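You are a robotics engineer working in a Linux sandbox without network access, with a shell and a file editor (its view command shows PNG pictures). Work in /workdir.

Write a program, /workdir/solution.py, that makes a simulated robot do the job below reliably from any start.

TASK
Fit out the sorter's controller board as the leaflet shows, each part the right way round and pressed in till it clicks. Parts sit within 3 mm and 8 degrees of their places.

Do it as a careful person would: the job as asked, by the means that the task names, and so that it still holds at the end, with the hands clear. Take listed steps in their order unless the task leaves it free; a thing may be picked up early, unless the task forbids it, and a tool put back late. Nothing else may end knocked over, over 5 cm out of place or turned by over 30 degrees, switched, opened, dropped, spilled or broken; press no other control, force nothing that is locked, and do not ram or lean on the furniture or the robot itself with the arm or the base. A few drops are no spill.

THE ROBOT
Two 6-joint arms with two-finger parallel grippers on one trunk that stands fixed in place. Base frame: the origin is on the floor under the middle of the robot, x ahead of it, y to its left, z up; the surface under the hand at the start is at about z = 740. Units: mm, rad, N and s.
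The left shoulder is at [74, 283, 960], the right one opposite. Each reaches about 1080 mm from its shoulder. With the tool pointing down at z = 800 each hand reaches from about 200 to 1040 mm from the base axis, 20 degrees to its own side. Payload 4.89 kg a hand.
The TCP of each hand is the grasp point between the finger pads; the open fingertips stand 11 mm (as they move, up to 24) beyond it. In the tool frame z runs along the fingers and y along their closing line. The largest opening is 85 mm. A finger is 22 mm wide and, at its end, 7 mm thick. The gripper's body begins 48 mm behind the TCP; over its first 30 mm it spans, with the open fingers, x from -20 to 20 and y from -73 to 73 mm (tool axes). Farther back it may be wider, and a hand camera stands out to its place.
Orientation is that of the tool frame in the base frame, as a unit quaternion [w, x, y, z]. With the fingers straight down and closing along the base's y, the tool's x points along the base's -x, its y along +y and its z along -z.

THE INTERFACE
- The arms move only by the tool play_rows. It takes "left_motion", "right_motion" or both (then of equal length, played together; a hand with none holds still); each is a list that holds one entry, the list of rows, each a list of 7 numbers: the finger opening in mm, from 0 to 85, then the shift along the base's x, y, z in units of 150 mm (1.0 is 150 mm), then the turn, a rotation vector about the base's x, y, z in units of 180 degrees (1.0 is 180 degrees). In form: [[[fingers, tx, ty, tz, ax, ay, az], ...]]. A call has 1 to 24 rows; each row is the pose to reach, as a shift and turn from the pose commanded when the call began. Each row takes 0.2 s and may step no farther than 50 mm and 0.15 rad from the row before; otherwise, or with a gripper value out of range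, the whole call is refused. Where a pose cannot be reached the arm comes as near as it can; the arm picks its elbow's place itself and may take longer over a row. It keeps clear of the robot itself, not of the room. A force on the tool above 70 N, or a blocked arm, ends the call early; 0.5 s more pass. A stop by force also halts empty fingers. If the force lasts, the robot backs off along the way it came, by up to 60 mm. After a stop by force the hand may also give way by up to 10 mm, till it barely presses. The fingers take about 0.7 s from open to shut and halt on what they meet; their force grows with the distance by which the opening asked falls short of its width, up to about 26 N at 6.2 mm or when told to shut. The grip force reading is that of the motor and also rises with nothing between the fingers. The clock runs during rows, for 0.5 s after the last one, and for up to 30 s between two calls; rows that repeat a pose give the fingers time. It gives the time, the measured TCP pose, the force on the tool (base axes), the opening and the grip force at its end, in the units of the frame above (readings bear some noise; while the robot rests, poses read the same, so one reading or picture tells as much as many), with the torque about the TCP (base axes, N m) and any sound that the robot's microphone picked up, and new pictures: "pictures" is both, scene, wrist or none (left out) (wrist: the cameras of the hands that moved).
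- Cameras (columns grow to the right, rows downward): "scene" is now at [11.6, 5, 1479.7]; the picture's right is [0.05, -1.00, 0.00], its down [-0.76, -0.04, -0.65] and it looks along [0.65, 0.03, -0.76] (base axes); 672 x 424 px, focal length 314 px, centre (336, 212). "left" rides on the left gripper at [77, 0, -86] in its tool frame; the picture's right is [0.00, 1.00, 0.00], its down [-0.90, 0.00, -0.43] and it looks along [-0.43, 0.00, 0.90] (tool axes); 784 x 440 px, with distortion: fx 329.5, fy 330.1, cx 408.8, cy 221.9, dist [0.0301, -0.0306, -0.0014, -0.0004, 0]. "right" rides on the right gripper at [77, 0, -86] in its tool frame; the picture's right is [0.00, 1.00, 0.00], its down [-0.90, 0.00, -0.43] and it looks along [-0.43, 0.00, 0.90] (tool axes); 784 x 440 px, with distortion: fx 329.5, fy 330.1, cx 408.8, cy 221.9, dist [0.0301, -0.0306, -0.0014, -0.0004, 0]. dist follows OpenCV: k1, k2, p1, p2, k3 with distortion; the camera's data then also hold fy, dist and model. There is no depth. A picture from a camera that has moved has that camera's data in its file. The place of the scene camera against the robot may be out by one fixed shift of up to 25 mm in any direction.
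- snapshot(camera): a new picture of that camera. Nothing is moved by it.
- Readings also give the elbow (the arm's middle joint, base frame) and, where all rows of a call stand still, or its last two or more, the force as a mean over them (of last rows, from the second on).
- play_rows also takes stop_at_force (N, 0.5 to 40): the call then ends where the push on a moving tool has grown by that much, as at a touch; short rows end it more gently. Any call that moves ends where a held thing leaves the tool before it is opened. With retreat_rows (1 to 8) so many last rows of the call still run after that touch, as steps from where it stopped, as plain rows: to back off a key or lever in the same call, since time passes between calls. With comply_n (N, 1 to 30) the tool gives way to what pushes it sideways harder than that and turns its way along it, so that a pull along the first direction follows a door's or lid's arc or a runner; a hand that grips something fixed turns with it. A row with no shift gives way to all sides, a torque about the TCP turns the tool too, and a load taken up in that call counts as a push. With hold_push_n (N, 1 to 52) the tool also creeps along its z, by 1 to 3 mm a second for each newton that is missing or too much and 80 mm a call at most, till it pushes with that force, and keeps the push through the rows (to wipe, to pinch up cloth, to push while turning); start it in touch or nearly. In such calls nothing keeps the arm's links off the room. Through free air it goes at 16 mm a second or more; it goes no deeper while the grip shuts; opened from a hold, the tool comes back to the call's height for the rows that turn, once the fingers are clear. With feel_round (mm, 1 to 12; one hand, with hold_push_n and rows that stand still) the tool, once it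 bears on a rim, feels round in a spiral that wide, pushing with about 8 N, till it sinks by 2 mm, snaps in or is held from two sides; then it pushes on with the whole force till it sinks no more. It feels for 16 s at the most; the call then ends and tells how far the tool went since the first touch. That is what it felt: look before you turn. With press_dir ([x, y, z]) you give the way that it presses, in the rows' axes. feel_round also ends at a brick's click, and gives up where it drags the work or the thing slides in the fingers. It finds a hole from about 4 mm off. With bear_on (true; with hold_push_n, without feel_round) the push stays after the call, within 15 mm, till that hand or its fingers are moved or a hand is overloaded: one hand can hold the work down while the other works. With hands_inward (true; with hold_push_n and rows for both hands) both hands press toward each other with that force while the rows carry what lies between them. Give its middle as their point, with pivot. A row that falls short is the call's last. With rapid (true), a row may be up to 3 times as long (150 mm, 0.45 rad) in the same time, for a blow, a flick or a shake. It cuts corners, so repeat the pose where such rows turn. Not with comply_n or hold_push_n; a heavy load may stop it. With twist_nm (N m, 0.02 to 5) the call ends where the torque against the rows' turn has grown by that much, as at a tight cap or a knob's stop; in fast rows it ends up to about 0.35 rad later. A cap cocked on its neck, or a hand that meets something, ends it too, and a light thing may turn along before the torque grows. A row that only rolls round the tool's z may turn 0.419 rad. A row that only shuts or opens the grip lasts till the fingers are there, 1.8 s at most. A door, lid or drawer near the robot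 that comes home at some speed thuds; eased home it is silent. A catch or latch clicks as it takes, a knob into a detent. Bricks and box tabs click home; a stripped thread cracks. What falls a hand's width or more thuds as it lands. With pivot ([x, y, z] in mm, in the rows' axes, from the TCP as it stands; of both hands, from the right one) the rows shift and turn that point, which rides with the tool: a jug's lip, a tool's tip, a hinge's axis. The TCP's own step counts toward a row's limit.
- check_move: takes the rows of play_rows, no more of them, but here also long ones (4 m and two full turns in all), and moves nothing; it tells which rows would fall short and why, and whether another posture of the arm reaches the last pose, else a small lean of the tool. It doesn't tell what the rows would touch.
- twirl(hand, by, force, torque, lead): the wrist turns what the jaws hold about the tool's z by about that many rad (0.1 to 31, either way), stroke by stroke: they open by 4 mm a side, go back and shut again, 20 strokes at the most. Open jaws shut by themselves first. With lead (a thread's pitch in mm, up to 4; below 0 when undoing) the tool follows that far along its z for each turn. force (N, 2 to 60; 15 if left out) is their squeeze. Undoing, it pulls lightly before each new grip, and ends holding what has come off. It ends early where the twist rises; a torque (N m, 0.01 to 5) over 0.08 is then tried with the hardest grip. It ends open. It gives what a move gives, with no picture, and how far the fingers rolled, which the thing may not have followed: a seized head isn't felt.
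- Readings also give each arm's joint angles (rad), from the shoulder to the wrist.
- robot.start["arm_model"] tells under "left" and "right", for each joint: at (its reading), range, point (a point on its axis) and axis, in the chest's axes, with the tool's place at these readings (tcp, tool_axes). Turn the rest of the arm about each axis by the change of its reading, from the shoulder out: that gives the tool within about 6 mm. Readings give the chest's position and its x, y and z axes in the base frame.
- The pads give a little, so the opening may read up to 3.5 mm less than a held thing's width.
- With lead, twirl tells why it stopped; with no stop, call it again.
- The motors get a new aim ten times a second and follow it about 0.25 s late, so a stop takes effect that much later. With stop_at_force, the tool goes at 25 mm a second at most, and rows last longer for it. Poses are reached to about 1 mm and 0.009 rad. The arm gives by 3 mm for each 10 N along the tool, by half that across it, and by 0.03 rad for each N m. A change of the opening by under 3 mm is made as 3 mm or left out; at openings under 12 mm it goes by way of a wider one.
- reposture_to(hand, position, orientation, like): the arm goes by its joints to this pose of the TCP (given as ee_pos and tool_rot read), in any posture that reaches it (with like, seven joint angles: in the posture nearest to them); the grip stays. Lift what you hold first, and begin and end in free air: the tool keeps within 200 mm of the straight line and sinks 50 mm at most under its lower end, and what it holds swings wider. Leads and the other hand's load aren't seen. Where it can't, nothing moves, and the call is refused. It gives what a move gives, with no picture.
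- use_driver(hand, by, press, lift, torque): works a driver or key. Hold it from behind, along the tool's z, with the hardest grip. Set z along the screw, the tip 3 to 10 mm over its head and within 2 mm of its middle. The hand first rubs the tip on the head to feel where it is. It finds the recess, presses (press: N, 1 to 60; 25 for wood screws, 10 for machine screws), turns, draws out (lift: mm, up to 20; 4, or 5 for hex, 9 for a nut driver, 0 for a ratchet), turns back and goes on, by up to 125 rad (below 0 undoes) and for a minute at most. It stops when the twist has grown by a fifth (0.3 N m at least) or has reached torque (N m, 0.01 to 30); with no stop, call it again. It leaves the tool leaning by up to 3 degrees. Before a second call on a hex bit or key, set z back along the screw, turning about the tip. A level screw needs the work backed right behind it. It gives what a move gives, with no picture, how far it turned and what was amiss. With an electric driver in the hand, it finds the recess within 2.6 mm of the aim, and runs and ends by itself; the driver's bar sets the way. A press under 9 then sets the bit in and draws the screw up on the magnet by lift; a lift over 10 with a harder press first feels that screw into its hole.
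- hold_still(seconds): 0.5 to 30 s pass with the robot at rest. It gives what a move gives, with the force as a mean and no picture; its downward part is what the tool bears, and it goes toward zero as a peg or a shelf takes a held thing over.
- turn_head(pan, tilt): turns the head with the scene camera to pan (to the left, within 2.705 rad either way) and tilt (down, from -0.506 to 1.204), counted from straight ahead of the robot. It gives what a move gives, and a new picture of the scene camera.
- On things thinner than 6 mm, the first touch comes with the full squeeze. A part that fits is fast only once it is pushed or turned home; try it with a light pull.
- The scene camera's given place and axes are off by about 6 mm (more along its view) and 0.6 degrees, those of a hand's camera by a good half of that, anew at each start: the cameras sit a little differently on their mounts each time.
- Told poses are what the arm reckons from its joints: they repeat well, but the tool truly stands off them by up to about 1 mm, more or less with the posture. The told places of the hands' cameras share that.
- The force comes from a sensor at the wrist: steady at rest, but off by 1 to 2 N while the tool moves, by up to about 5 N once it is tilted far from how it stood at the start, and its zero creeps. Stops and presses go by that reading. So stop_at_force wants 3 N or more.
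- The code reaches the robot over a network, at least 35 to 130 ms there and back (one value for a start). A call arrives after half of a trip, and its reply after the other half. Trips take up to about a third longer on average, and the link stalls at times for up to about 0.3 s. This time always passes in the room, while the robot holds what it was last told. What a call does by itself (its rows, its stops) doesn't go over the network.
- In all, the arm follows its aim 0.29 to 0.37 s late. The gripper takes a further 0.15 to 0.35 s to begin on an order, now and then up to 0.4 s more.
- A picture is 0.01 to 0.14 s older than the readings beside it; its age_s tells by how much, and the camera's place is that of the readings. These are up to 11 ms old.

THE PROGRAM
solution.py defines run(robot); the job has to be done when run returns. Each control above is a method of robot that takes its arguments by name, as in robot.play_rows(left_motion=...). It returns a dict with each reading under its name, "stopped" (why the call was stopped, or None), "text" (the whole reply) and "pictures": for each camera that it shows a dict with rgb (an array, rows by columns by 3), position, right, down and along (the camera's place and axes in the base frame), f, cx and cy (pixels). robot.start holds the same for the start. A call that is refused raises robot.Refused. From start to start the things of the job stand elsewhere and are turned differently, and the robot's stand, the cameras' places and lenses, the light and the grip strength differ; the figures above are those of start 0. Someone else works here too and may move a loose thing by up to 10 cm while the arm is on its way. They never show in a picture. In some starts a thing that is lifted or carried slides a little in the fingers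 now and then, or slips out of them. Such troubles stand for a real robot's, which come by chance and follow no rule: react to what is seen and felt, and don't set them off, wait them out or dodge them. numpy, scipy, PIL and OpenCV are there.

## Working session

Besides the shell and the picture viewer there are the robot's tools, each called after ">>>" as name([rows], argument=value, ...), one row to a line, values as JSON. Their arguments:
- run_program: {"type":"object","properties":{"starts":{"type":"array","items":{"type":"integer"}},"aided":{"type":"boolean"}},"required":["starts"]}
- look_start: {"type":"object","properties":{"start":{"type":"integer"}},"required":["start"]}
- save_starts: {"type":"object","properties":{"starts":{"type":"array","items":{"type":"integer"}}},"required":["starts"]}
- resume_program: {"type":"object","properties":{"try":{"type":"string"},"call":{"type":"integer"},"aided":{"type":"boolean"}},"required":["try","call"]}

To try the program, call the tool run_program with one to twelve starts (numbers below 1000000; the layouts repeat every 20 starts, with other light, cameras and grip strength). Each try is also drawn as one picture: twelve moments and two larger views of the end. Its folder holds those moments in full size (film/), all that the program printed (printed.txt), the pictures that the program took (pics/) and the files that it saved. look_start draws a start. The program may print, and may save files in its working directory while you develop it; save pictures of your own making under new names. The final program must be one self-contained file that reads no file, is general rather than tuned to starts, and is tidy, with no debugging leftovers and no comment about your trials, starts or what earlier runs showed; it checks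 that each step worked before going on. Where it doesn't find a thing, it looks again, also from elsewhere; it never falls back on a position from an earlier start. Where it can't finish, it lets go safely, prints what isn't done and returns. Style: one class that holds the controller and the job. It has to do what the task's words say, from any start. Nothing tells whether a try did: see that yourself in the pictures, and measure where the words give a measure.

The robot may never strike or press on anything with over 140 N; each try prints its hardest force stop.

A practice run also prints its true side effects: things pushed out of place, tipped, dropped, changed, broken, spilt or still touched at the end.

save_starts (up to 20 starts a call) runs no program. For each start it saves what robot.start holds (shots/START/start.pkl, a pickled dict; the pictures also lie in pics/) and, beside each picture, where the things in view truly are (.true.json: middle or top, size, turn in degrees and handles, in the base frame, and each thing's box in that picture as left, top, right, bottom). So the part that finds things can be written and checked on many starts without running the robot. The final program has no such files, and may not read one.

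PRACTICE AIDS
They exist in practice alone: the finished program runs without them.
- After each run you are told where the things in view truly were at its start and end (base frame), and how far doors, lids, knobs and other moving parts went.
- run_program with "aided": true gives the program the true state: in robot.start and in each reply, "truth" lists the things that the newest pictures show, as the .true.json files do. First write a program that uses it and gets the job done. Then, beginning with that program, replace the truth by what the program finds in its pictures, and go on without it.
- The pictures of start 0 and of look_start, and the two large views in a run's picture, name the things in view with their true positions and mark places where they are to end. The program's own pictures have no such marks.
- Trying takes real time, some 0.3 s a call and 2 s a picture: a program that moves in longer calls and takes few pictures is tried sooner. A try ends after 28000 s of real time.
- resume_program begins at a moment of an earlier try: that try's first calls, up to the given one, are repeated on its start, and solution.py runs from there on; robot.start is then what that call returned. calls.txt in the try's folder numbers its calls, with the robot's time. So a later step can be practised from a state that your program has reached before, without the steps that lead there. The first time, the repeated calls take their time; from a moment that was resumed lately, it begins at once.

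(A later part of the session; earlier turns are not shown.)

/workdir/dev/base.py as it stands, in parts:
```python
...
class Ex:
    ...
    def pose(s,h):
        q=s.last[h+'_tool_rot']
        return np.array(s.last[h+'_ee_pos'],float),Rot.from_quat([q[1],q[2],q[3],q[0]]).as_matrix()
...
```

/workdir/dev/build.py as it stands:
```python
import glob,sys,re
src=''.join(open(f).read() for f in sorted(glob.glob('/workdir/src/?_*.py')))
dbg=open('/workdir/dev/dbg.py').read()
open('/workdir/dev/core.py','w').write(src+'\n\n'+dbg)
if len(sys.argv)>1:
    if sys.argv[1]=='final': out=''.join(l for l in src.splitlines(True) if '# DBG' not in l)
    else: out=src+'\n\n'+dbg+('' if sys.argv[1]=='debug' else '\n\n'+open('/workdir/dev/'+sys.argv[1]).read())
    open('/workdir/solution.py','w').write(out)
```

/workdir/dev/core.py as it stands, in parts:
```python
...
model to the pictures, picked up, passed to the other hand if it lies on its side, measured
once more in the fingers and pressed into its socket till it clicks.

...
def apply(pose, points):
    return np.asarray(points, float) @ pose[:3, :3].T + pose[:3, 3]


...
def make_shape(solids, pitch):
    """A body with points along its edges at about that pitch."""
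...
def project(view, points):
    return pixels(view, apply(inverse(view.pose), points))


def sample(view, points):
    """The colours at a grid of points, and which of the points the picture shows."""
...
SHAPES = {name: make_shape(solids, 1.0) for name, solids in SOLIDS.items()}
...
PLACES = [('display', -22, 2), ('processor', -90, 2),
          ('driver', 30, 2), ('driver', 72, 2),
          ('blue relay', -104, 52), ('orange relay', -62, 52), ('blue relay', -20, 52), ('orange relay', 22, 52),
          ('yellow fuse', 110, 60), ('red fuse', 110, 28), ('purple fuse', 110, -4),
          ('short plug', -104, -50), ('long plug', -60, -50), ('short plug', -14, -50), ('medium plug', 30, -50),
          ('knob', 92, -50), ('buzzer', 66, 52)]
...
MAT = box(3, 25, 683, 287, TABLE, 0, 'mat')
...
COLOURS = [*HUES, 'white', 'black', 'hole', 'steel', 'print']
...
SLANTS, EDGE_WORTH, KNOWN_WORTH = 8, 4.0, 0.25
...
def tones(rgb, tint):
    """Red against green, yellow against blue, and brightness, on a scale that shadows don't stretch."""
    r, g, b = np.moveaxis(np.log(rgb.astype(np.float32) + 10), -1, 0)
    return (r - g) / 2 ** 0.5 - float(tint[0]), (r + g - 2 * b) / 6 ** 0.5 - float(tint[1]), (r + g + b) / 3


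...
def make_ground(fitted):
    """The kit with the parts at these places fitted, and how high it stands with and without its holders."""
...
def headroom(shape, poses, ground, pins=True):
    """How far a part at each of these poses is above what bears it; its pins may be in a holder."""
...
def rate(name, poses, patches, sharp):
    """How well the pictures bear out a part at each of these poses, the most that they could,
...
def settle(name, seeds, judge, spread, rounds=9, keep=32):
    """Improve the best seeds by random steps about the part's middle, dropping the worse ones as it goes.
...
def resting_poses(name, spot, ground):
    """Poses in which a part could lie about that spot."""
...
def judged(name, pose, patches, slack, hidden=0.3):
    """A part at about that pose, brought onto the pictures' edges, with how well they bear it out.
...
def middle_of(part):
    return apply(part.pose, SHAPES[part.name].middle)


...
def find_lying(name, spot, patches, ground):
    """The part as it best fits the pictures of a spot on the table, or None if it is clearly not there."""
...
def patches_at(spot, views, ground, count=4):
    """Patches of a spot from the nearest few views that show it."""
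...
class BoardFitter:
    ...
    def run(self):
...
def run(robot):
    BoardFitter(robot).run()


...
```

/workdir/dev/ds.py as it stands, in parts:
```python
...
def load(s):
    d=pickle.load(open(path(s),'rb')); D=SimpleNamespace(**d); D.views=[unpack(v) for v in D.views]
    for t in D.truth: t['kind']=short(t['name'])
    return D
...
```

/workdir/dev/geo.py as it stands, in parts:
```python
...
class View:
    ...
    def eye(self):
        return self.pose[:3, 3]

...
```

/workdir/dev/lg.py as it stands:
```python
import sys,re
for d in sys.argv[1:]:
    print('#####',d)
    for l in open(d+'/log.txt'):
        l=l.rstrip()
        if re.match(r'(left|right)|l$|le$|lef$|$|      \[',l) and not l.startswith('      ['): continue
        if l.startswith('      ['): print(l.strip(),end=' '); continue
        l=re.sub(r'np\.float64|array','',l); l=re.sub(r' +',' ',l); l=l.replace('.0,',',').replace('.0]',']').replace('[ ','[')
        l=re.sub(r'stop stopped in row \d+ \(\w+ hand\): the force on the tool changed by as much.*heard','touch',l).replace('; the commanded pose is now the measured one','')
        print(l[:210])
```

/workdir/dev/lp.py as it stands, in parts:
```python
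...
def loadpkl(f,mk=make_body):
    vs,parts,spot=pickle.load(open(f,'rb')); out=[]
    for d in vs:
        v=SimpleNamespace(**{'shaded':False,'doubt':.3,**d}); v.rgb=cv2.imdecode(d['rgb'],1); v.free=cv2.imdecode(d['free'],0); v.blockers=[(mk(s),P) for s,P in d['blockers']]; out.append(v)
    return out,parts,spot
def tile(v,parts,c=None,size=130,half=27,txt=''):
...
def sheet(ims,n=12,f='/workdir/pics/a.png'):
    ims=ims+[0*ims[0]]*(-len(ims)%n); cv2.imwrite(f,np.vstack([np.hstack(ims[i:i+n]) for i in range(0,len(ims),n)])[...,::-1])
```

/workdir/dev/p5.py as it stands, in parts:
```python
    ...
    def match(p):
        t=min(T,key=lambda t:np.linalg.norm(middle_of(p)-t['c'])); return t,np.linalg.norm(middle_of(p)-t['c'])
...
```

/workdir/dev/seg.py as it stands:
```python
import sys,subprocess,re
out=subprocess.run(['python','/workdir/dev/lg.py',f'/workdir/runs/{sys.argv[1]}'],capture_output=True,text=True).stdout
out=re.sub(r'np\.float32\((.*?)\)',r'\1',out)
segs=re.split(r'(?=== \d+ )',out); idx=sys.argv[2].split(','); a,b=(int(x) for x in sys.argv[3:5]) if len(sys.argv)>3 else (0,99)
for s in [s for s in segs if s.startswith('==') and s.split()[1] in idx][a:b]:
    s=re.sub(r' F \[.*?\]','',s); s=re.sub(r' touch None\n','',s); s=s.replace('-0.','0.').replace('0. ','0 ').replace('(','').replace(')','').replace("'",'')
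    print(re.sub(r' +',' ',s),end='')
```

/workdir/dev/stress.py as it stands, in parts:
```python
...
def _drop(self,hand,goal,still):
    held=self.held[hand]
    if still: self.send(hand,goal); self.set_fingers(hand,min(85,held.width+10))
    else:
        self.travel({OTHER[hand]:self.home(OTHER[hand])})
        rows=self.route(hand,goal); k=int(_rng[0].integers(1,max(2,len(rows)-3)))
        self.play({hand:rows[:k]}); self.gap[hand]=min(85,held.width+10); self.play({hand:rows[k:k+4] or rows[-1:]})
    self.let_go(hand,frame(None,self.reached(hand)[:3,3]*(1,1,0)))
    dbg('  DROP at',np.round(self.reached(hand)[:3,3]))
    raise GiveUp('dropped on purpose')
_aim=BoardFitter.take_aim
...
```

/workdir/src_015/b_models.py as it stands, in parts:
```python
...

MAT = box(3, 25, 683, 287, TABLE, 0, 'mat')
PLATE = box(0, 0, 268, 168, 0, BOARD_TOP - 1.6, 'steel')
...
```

View /workdir/pics/a.png

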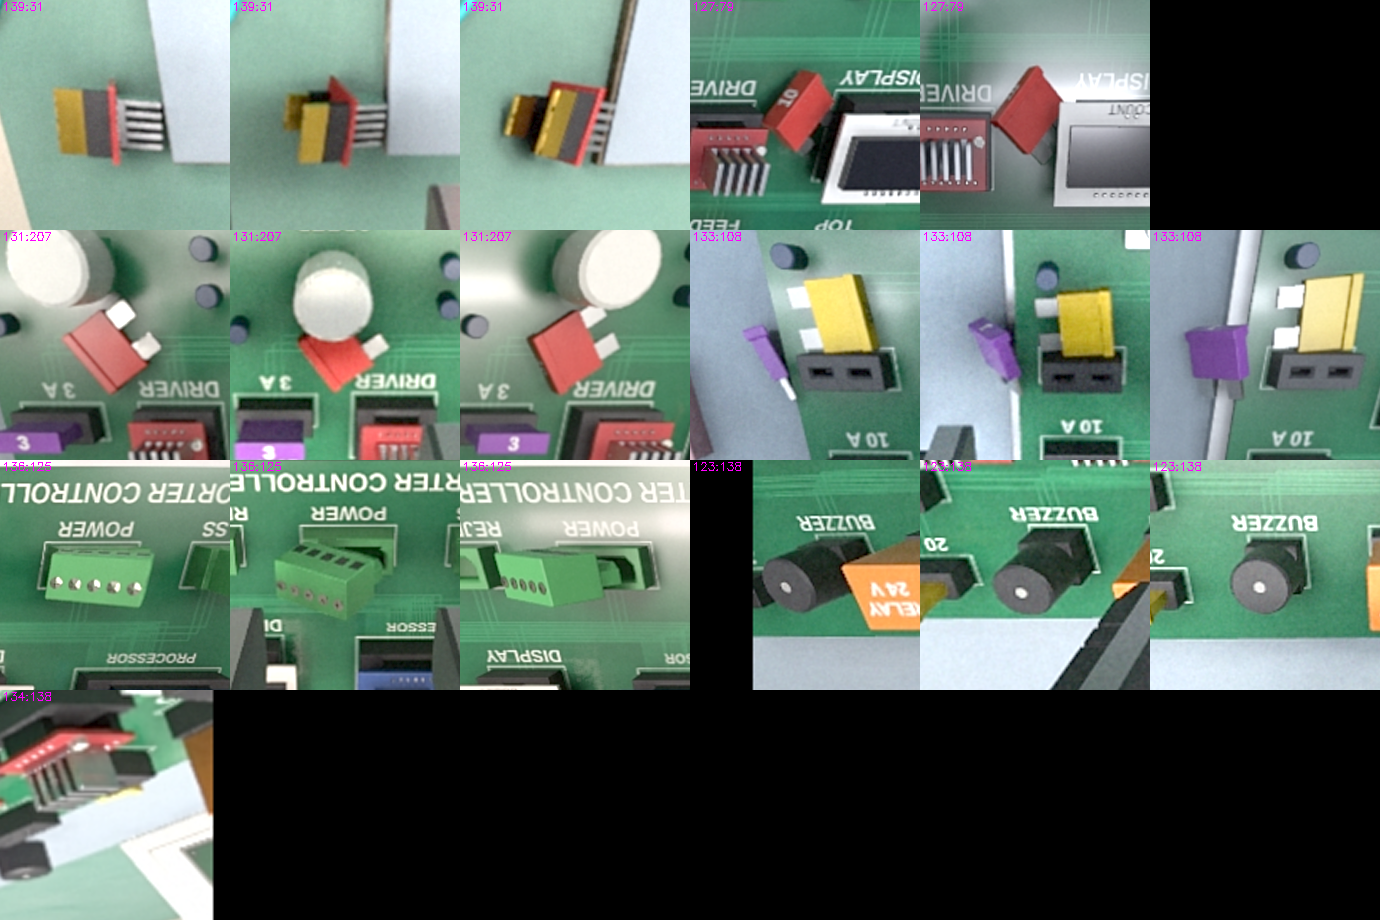

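```bash
cd /workdir/dev && export OMP_NUM_THREADS=1 && cat > t1.py <<'E'
from lp import *
vs,parts,spot=loadpkl('../runs/015_start139/d031_loc.pkl')
g=make_ground([0,1,2] and [PLACES[i] for i in (0,1,2)])
print(spot,vs[0].tint)
patches=patches_at(spot,vs,g)
p=find_lying('driver',spot,patches,g); print(p and (p.quality,p.score,np.round(p.pose,2),np.round(middle_of(p))))
ims=[tile(v,[p],None,230,30) for v in vs] if p else []
for pt in patches[1:2]:
    n=pt.size
    for c in ('red','brass','yellow','black','steel'):
        k=SLANTS+COLOURS.index(c); im=pt.layers[1][k*n:(k+1)*n]; ims.append(cv2.resize(np.uint8(np.clip(im*127+128,0,255))[...,None].repeat(3,2),(230,230)))
v=vs[1]; 
for d in ((8,0,8),(10,0,8),(12,0,8),(5,0,8),(0,0,8)):
    u,w=np.round(project(v,spot+d)).astype(int); a,b,l=tones(v.rgb[w,u][None],v.tint); print(v.rgb[w,u],np.degrees(np.arctan2(b,a)),np.hypot(a,b))
sheet(ims,6)
E
python t1.py
```

```text
[352.65194341 154.27936266   6.75748277] [0.02294441 0.03502724]
None
[70 54 16] [80.33249] [0.80296296]
[68 53 14] [81.332344] [0.84985536]
[56 48 17] [83.91677] [0.645657]
[31 24  9] [78.038155] [0.52800363]
[19 13 13] [22.920622] [0.15304786]
```

View /workdir/pics/a.png

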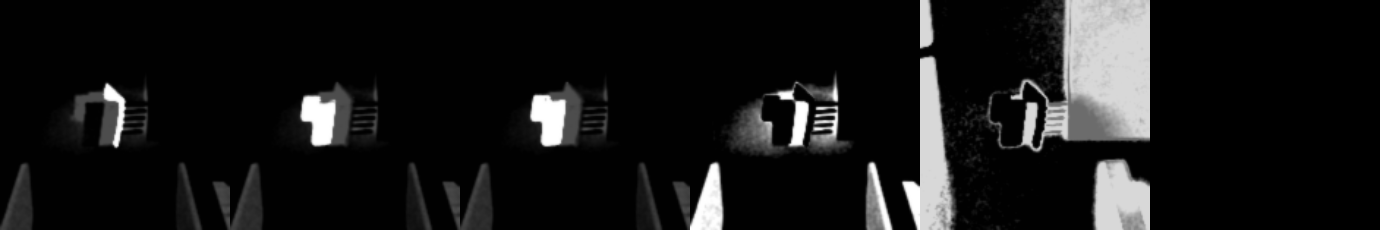

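```bash
cd /workdir/dev && export OMP_NUM_THREADS=1 && cat > t1.py <<'E'
from lp import *
vs,parts,spot=loadpkl('../runs/015_start139/d031_loc.pkl')
g=make_ground([PLACES[i] for i in (0,1,2)])
patches=patches_at(spot,vs,g); name='driver'
seeds=resting_poses(name,spot,g); s,m,_=rate(name,seeds,patches[:3],False); print(s.max(),m.mean())
for i in np.argsort(-s)[:5]: print(round(s[i]),np.round(apply(seeds[i],SHAPES[name].middle)),np.round(seeds[i,2,:3],2),np.round(seeds[i,:3,2],2))
def judge(poses,sharp): return rate(name,poses,patches,sharp)[0]
S=seeds.copy(); S[:,2,3]+=2-np.array([apply(p,SHAPES[name].middle)[2] for p in S]); s,m,_=rate(name,S,patches[:3],False); print(s.max())
P,sc=settle(name,S[np.argsort(-s)][:600],judge,np.repeat([2.2,.17],3),9,40)
p=judged(name,P[0],patches,np.repeat([1.,.05],3)); print(p.quality,p.score,np.round(middle_of(p),1),np.round(p.pose,2),headroom(SHAPES[name],p.pose[None],g))
mat=SimpleNamespace(name='mat',pose=np.eye(4)); SHAPES['mat']=make_shape([MAT],1.)
sheet([tile(v,[p,mat],middle_of(p),300,30) for v in vs],3)
E
python t1.py
```

```text
1158.9398 2943.6572
1159 [353. 154.   4.] [0.   0.99 0.1 ] [-0.99  0.    0.1 ]
1016 [353. 159.   4.] [0.   0.99 0.1 ] [-0.96  0.26  0.1 ]
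1011 [353. 154.   4.] [0.   0.99 0.1 ] [-0.96 -0.26  0.1 ]
1010 [353. 159.   5.] [ 0. -1.  0.] [-0.97  0.26  0.  ]
994 [353. 154.   5.] [ 0. -1.  0.] [-0.97 -0.26  0.  ]
1530.728
0.7189478394604634 803.8037 [354.5 156.    1.2] [[ -0.13  -0.36  -0.92 360.91]
 [ -0.99   0.05   0.13 155.16]
 [ -0.     0.93  -0.37   3.75]
 [  0.     0.     0.     1.  ]] [-9.10422334]
```

View /workdir/pics/a.png

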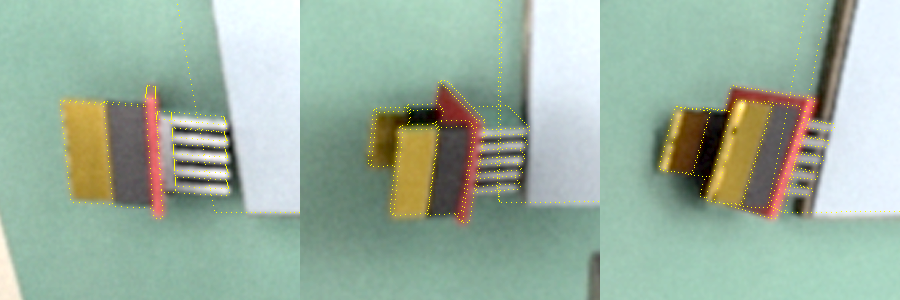

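```bash
cd /workdir/dev && export OMP_NUM_THREADS=1 && cat > t5.py <<'E'
from lp import *
import collections
R=collections.defaultdict(list)
for f in sorted(glob.glob('../runs/015_*/d*_loc.pkl'))[::2]:
    _,_,spot=pickle.load(open(f,'rb'))
    for k,(ax,val) in {'right':(0,342),'left':(0,-340),'near':(1,-118),'far':(1,168)}.items():
        if abs(spot[ax]-val)>55 or len(R[k,f[17:20]])>5: continue
        vs,_,_=loadpkl(f)
        for v in vs:
            if (v.pose[ax,3]-val)*np.sign(val)>-8: continue   # look from over the mat so that only its top edge shows
            c=np.array([np.clip(spot[0],-290,290),np.clip(spot[1],-70,120),0.]); c[ax]=val
            t=np.arange(-12,12.1,.25); w=np.arange(-45,46,2.); G=np.zeros((len(w),len(t),3))+c; G[...,ax]+=t; G[...,1-ax]+=w[:,None]
            rgb,sh=sample(v,G); ok=sh.all(1)
            if ok.sum()<20: continue
            L=np.log(rgb[ok]+10.); bl=np.median(L[...,2],0); g=-np.sign(val)*np.gradient(bl); i=g.argmax(); R[k,f[17:20]].append(round(val+t[i],1))
for k in ('left','right','near','far'): print(k,{s:float(np.median(v)) for (kk,s),v in R.items() if kk==k and v})
E
python t5.py
```

```text
left {'127': -338.5, '128': -338.9, '129': -338.5, '130': -338.8, '131': -339.0, '133': -339.1, '134': -338.9, '136': -338.9, '138': -338.65}
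right {'123': 338.25, '127': 338.8, '128': 339.8, '129': 338.65, '130': 339.0, '133': 339.0, '134': 338.8, '136': 338.9, '138': 339.0, '139': 338.5}
near {'123': -118.8, '134': -118.8}
far {'123': 168.8, '125': 169.35, '127': 169.5, '128': 169.0, '129': 168.8, '130': 168.8, '131': 169.0, '133': 168.5, '134': 168.5, '136': 168.8, '138': 169.2, '139': 169.65}
```

```bash
cd /workdir && sed -i "s/^MAT = box(3, 25, 683, 287/MAT = box(0, 25, 679, 289/" src/b_models.py && python dev/build.py && cat > dev/cs.py <<'E'
# one line per attempt
import sys,re,subprocess
out=subprocess.run(['python','/workdir/dev/seg.py']+sys.argv[1:],capture_output=True,text=True).stdout
for s in re.split(r'(?=== \d+ )',out):
    if not s.strip(): continue
    name=re.match(r'== \d+ (.*?) t=',s)[1]
    near=re.findall(r' near .*',s); m=near and re.search(name+r', (\d\.\d+), (\[.*?\])',near[-1])
    n=re.findall(r'\[(\d+)\] (?:TRUTH.*\n )?up (\[.*?\])',s); pl=re.search(r'plan (\w+( \w+)?) (left|right) hold (\S+) gap (\d+) tips (\[.*?\])',s)
    x=[f'{len(near)}x' if len(near)>1 else '','S' if 'survey' in s else '',m and m[1]+m[2].replace(', ',',') or '',n and f'#{n[-1][0]} up{n[-1][1]}' or '',pl and f'{pl[1]} h{pl[4]} {pl[6]}' or '']
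    x+=re.findall(r'TRUTH.*|grasp \w+ width .*|shoved \[.*?\]|!! .*|DROP.*|SLIP at \[.*?\]|seated.*',s)
    print(' '.join(y for y in x if y).replace('dropped on purpose','').replace('grasp ','').replace('width ','').replace('the fingers ','')[:230])
E
python dev/cs.py 015_start131 9; echo; python dev/cs.py 015_start133 8 0 22
```

```text
0.79[232,-92,3] #76 up[0.01 1. 0.07] lay down h3.5 [0 -2. 8.4] right 19.9 / 20.0 SLIP at [191. -123. 105.] !! the red fuse slipped out of the fingers
0.69[155,-123,0] #78 up[0.69 0.72 0.08] shove h0.0 [20.4 -19.1 6.6] shoved [0.3 -14.9 2.5]
0.69[154,-125,-0] #80 up[0.57 0.82 0.09] shove h0.0 [21.4 -14.7 21.6] shoved [-18.2 -29.2 0.5]
0.8[151,-132,-5] #82 up[0.01 1. 0.05] shove h0.0 [-3. -2.5 26.5] shoved [-63.4 -10 0 ]
2x 0.82[151,-132,-5] #85 up[0.01 1. 0.07] shove h0.0 [-3. -2.9 26.4] shoved [-63.3 -9.6 0.2]
0.82[93,-140,-5] #87 up[0 1. 0.05] hand over h2.1 [0 -1.5 -3.6] right 19.2 / 19.0 left 6.1 / 6.0 DROP at [69. -39. 110.] !! 
2x S 0.85[92,-109,3] #92 up[0 1. 0.04] hand over h2.9 [0 -1.6 -3.6] right 19.2 / 19.0 left 6.1 / 6.0 SLIP at [97. 9. 105.] !! the red fuse slipped out of the fingers
2x 0.83[74,-42,15] #97 up[0.02 1. 0.06] shove h0.0 [-4.9 0.1 -23.2] shoved [1.7 8.5 0.1]
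0.83[77,-34,15] #99 up[0.01 1. 0.05] shove h0.0 [-20.8 -2. 18.5] shoved [-8.9 -2.2 0 ]
0.83[73,-36,15] #101 up[0.01 1. 0.05] shove h0.0 [-5.4 0.1 -25.2] shoved [0.3 6.1 0.3]
0.83[74,-33,15] #103 up[0.01 1. 0.04] shove h0.0 [22.8 -1.9 6.6] shoved [12. 1.3 0.8]
0.81[93,-27,15] #105 up[0.02 1. 0.07] shove h0.0 [-1.5 0.5 -22.1] shoved [8.4 3.5 0.4]
0.79[93,-27,16] #107 up[0.01 1. 0.05] shove h0.0 [6.7 0.5 -18.6] shoved [8.5 0.4 0 ]
0.77[94,-27,16] #109 up[0.01 1. 0 ] shove h0.0 [-1.5 -1.9 -22. ] shoved [7.7 4.4 0.4]
0.79[94,-27,15] #111 up[0.02 1. 0.05] shove h0.0 [6.7 0.5 -18.6] shoved [8.6 0.5 0.1]
0.78[94,-27,16] #113 up[0.02 1. 0.01] shove h0.0 [-1.5 -1.4 -22.1] shoved [8. 4.9 0 ]
0.79[94,-27,15] #115 up[0.03 1. 0.06] shove h0.0 [7.2 0.3 -20.6] shoved [9. 0.3 0.2]
0.79[94,-27,16] #117 up[0.07 1. 0.04] shove h0.0 [0.2 -3.1 30.5] shoved [-8.4 -2.5 0.2]
0.78[90,-28,16] #119 up[0.04 1. 0.03] shove h0.0 [9.6 -1.7 -17.8] shoved [8.8 0.4 0.4]
0.8[91,-27,16] #121 up[0.08 1. 0.03] shove h0.0 [0.2 -3.1 30.5] shoved [-8.2 -3. 0.2]
0.76[83,-29,15] #197 up[0.01 1. 0.03] shove h0.0 [14. 0.9 -17.7] shoved [9.1 -2.3 0.2]
0.77[84,-29,15] #199 up[0 1. 0.03] shove h0.0 [14. 0.8 -17.7] shoved [9.5 -1.2 0 ]
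0.77[86,-28,15] #201 up[0.02 1. 0.05] shove h0.0 [16.6 0.8 -16.3] shoved [9.4 -1. 0.4]
0.78[87,-28,15] #203 up[0 1. 0.06] shove h0.0 [16.6 0.1 -16.2] shoved [9.3 0 0.5]
0.8[88,-27,15] #205 up[0 1. 0.06] shove h0.0 [16. 0.2 -21.2] shoved [9. 0.7 0.3]
0.77[88,-27,15] #207 up[0.01 1. 0.08] shove h0.0 [15. 0.4 -19.5] shoved [8.5 0.5 0.2]
0.78[88,-27,15] #209 up[0 1. 0.06] shove h0.0 [16. 0.1 -21.2] shoved [8.6 0 0 ]
0.79[88,-28,15] #211 up[0 1. 0.07] shove h0.0 [19.2 0.1 -14.7] shoved [14.2 0.3 0.5]

0.82[-404,-27,-5] #52 up[0.02 1. 0.05] hand over h2.6 [0 -1.4 -3.6] left 19.2 / 19.0 right 5.9 / 6.0 DROP at [104. 42. 105.] !! 
2x S 0.8[56,-26,15] #57 up[0.01 1. 0.07] shove h0.0 [0 0.4 -19.5] shoved [-9.5 0 0.4]
0.82[53,-26,15] #59 up[0.01 1. 0.09] shove h0.0 [0 -3.3 26.3] shoved [8.8 0.1 0.3]
0.81[57,-27,15] #61 up[0.01 1. 0.07] shove h0.0 [7.8 0.4 -19. ] shoved [-7.7 4.9 0.1]
0.84[57,-26,15] #63 up[0.01 1. 0.08] shove h0.0 [0 0.6 -19.5] shoved [-8.6 0.6 0.7]
0.81[55,-26,15] #65 up[0.01 1. 0.09] shove h0.0 [-3. -3.3 26.3] shoved [23.6 0.5 0.3]
0.8[73,-27,15] #67 up[0.01 1. 0.09] shove h0.0 [26. -1.4 6.4] shoved [0.2 8.7 0.5]
0.8[74,-23,15] #69 up[0 1. 0.08] shove h0.0 [0 -2.9 26.4] shoved [9.1 0.5 0.1]
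0.82[77,-23,15] #71 up[0.01 1. 0.07] shove h0.0 [0 0.3 -19.5] shoved [-9.2 0.1 0 ]
0.81[75,-23,15] #73 up[0.01 1. 0.09] shove h0.0 [0 -3.4 26.3] shoved [8.6 0.7 0 ]
0.8[79,-24,15] #75 up[0.01 1. 0.08] shove h0.0 [0 0.5 -19.5] shoved [-9. 0.2 0.3]
0.82[77,-24,15] #77 up[0 1. 0.09] shove h0.0 [0 -3.2 26.4] shoved [9. 0.7 0.1]
0.8[80,-24,15] #79 up[0 1. 0.07] shove h0.0 [0 0.4 -19.5] shoved [-8.8 0.5 0.1]
0.8[78,-23,15] #81 up[0.01 1. 0.09] shove h0.0 [0 -3.4 26.3] shoved [19.4 -1.1 0.4]
0.81[92,-24,15] #83 up[0.01 1. 0.07] shove h0.0 [12. -2.8 27.2] shoved [8. 4.1 0.3]
0.79[95,-22,15] #85 up[0.01 1. 0.07] shove h0.0 [12.7 -2.9 27.6] shoved [6.8 5.5 0 ]
0.8[98,-20,15] #87 up[0.01 1. 0.09] shove h0.0 [0 1.1 -23.5] shoved [-9.3 0 0.1]
0.83[100,-20,15] #89 up[0.01 1. 0.07] shove h0.0 [5.7 -2.9 27.7] shoved [8.8 2.4 0.2]
0.82[104,-19,15] #91 up[0 1. 0.06] shove h0.0 [5.7 -2.7 27.7] shoved [7.9 3.4 0.1]
0.84[108,-19,15] #93 up[0 1. 0.08] shove h0.0 [8.6 -3. 26.9] shoved [8.5 2.8 0.4]
9x S !! no yellow fuse was found
```

```bash
cd /workdir && python dev/cs.py 015_start127 9 3 9; echo; python dev/cs.py 015_start133 10 0 8; echo; python dev/cs.py 015_start134 8 0 12; echo;  python dev/cs.py 015_start138 10; echo; python dev/cs.py 015_start128 9
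```

```text
2x 0.5[4,-9,26] #80 up[0.26 0.69 0.68] shove h0.0 [-25.4 14.6 13.2] TRUTH red fuse d 6.4 tilt 75 mine 133 shoved [1.9 8.6 0.5]
3x S 0.45[3,-9,26] #84 up[0.25 0.68 0.69] shove h0.0 [-25.4 14.5 13.3] TRUTH red fuse d 6.7 tilt 75 mine 133 shoved [1.4 9.7 0.2]
2x !! no red fuse was found
3x S 0.4[3,-10,29] #163 up[0.28 0.53 0.8 ] hand over h1.7 [0 -4.7 -3.7] TRUTH red fuse d 10.7 tilt 74 mine 143 right 0.0 / 19.0 !! did not get the red fuse as planned
0.44[3,-9,26] #165 up[0.21 0.68 0.7 ] TRUTH red fuse d 7.2 tilt 74 mine 135 !! have no room at the red fuse
4x 0.44[4,-8,26] !! no red fuse was found

0.76[185,-65,14] #105 up[0 0 1.] press h5.2 [0 0 2.] right 5.9 / 6.0 DROP at [112. -4. 92.] !! 
0.56[136,-4,9] #108 up[0.88 0.47 0.05] shove h0.0 [16.4 16.9 -7.9] shoved [-4.6 -7.9 0.2]
0.61[136,-4,9] #110 up[0.87 0.49 0.06] shove h0.0 [17.7 17.6 -9.4] shoved [-3.8 -7.8 0.1]
0.58[136,-4,9] #112 up[0.84 0.55 0.06] shove h0.0 [15.3 6.2 33.5] shoved [-4.2 8.6 0.1]
0.55[136,-4,10] #114 up[0.84 0.55 0.06] shove h0.0 [15.6 6. 33.4] shoved [-4.3 7.7 0.3]
0.54[136,-4,10] #116 up[0.83 0.56 0.06] shove h0.0 [15.6 5.9 33.5] shoved [-3.8 7.9 0.3]
0.56[136,-4,10] #118 up[0.83 0.55 0.07] shove h0.0 [2.5 11.2 -21.4] shoved [0.1 -8.6 0.3]
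0.54[136,-4,10] #120 up[0.83 0.55 0.07] shove h0.0 [2.4 11.2 -21.4] shoved [0.9 -8.7 0 ]

0.8[-287,144,3] #71 up[0 1. 0.07] hand over h2.6 [0 -1. -5.1] left 19.3 / 19.0 right 5.9 / 6.0 DROP at [111. 61. 91.] !! 
0.78[107,92,8] #75 up[0.03 0.86 0.51] shove h0.0 [0 13.9 28.5] shoved [7.7 -4.9 0.3]
2x 0.76[109,93,5] #78 up[0.32 0.94 0.08] shove h0.0 [-26.2 3.6 -8.1] shoved [-8.4 -3.2 0.6]
3x 0.78[109,92,6] #82 up[0.23 0.96 0.14] shove h0.0 [-21.4 -2.6 -15.6] shoved [-9.1 1. 0.3]
0.77[109,92,6] #84 up[0.24 0.96 0.13] shove h0.0 [14.1 -1.1 30.7] shoved [9.3 0.2 0.4]
0.73[112,94,4] #86 up[0.17 0.98 0.03] shove h0.0 [-13.2 0.3 -19. ] shoved [-8.6 1.2 0.2]
2x S 0.76[110,94,4] #89 up[0.14 0.99 0.01] shove h0.0 [9.7 0.4 30.9] shoved [9.2 -1.2 0.3]
0.82[114,95,3] #91 up[0.01 1. 0.05] !! have no room at the yellow fuse
0.81[113,95,3] #92 up[0.01 1. 0.08] !! have no room at the yellow fuse
0.81[114,96,3] #93 up[0.01 1. 0.05] !! have no room at the yellow fuse
0.8[114,96,3] #94 up[0.02 1. 0.05] !! have no room at the yellow fuse
2x S 0.8[114,95,3] #96 up[0.01 1. 0.03] shove h0.0 [-6.8 0.8 -18.6] shoved [-8.9 -1.2 0.2]

0.73[195,-32,3] #85 up[0.02 1. 0.07] lay down h2.2 [0 0.5 5.5] right 0.0 / 20.0 !! did not get the purple fuse as planned
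0.74[197,-29,3] #87 up[0.02 1. 0.07] shove h0.0 [5.7 -3. 27.6] shoved [29.2 -5.2 0.3]
0.73[219,-32,3] #89 up[0 1. 0.06] lay down h2.9 [0 -1. 0.9] right 0.0 / 19.0 !! did not get the purple fuse as planned
0.72[219,-32,3] #91 up[0.01 1. 0.07] lay down h2.4 [0 0.9 0.9] right 0.0 / 19.0 !! did not get the purple fuse as planned
0.72[219,-32,3] #93 up[0 1. 0.06] hand over h2.0 [0 0.1 -3.5] right 0.0 / 19.0 !! did not get the purple fuse as planned
2x S 0.72[219,-32,3] #96 up[0 1. 0.07] hand over h2.2 [0 0.5 -3.6] right 0.0 / 19.0 !! did not get the purple fuse as planned
0.71[219,-31,3] #98 up[0 1. 0.05] hand over h1.9 [0 0.9 -3.6] right 0.0 / 19.0 !! did not get the purple fuse as planned
0.71[219,-31,3] #100 up[0 1. 0.06] lay down h2.2 [0 0.7 5.5] right 0.0 / 20.0 !! did not get the purple fuse as planned
2x S 0.73[220,-32,3] #103 up[0 1. 0.08] lay down h2.4 [0 0.8 0.9] right 0.0 / 19.0 !! did not get the purple fuse as planned
0.72[220,-33,3] #105 up[0.01 1. 0.05] lay down h2.5 [0 -1.3 5.4] !! something is in the way at the purple fuse
0.73[220,-32,2] #107 up[0 1. 0.07] shove h0.0 [14. -2.1 30.7] shoved [40.9 16.1 0.2]
0.73[253,-18,2] #109 up[0 1. 0.06] hand over h2.2 [0 -1.3 -3.6] right 19.4 / 19.0 left 6.1 / 6.0 DROP at [86. -36. 105.] !! 
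0.76[84,-70,15] #113 up[0.02 1. 0.08] shove h0.0 [0.1 -3.4 29.2] shoved [-12.9 -5.7 0.2]
0.76[78,-73,15] #115 up[0.04 1. 0.07] lay down h2.5 [0 0.6 0.6] right 19.8 / 19.0
0.81[70,-214,-5] #117 up[0 1. 0.03] hand over h2.8 [0 -1.8 -5.1] right 19.4 / 19.0 left 6.1 / 6.0 SLIP at [89. -32. 105.] !! the purple fuse slipped out of the fingers
2x 0.72[88,-74,15] #122 up[0.01 1. 0.04] lay down h3.6 [0 -2.1 5.4] right 20.1 / 20.0
0.83[70,-216,-5] #124 up[0.01 1. 0.03] hand over h2.7 [0 -1.9 -5.1] right 19.4 / 19.0 left 6.1 / 6.0 seated 0.69

0.73[117,150,3] #93 up[0.02 1. 0.06] hand over h2.9 [0 -1.2 -3.6] right 19.4 / 19.0 DROP at [72. 13. 105.] !! 
2x 0.76[81,67,15] #96 up[0.01 1. 0.06] shove h0.0 [22. -1.6 6.5] shoved [6.6 -5.7 0.2]
0.75[83,64,15] #98 up[0 1. 0.08] shove h0.0 [-24.8 0.2 -14. ] shoved [0.3 2.1 0.2]
0.75[83,64,15] #100 up[0 1. 0.08] shove h0.0 [-24.8 0.3 -14. ] shoved [0.4 2. 0.1]
0.76[83,65,15] #102 up[0 1. 0.07] shove h0.0 [-24.8 0.1 -14. ] shoved [0.3 2. 0.1]
0.75[83,64,15] #104 up[0.01 1. 0.08] shove h0.0 [-24.7 0.1 -14. ] shoved [0.4 2.3 0 ]
0.77[83,66,15] #106 up[0 1. 0.07] shove h0.0 [-23.3 0 -12.6] shoved [1.1 8.7 0.2]
0.74[83,67,15] #108 up[0 1. 0.08] shove h0.0 [20.8 -2.5 18.4] shoved [1.4 -8.9 0 ]
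0.74[83,65,15] #110 up[0.03 1. 0.06] shove h0.0 [-26. 0 -8.5] shoved [0.1 3. 0.5]
0.75[83,65,15] #112 up[0.03 1. 0.06] shove h0.0 [-26. 0 -8.5] shoved [0.4 2.6 0.4]
0.73[82,66,15] #114 up[0.02 1. 0.07] shove h0.0 [16.9 -3.1 23.4] shoved [-1.4 -6.2 0.9]
0.73[82,66,15] #116 up[0.02 1. 0.07] shove h0.0 [20.8 -2.7 18.4] shoved [0.9 -7.8 0.8]
0.74[86,61,15] #118 up[0 0.99 0.13] lay down h3.8 [0 -2.6 6.7] right 20.1 / 20.0
0.82[70,-218,-5] #120 up[0 1. 0.01] hand over h2.9 [0 -2.1 -5. ] right 19.4 / 19.0 left 6.1 / 6.0 seated 0.00
0.65[110,31,26] #157 up[0.01 0.02 1. ] press h5.2 [0 0 2.] right 6.1 / 6.0 seated 0.74
```

```bash
cd /workdir; ls; wc -l src/*
```

```text
dev
pics
runs
shots
solution.py
src
src_013
src_015
start0
tab.py
   326 src/a_geo.py
   164 src/b_models.py
    67 src/c_kit.py
   440 src/d_parts.py
   264 src/e_plan.py
   787 src/f_job.py
  2048 total
```

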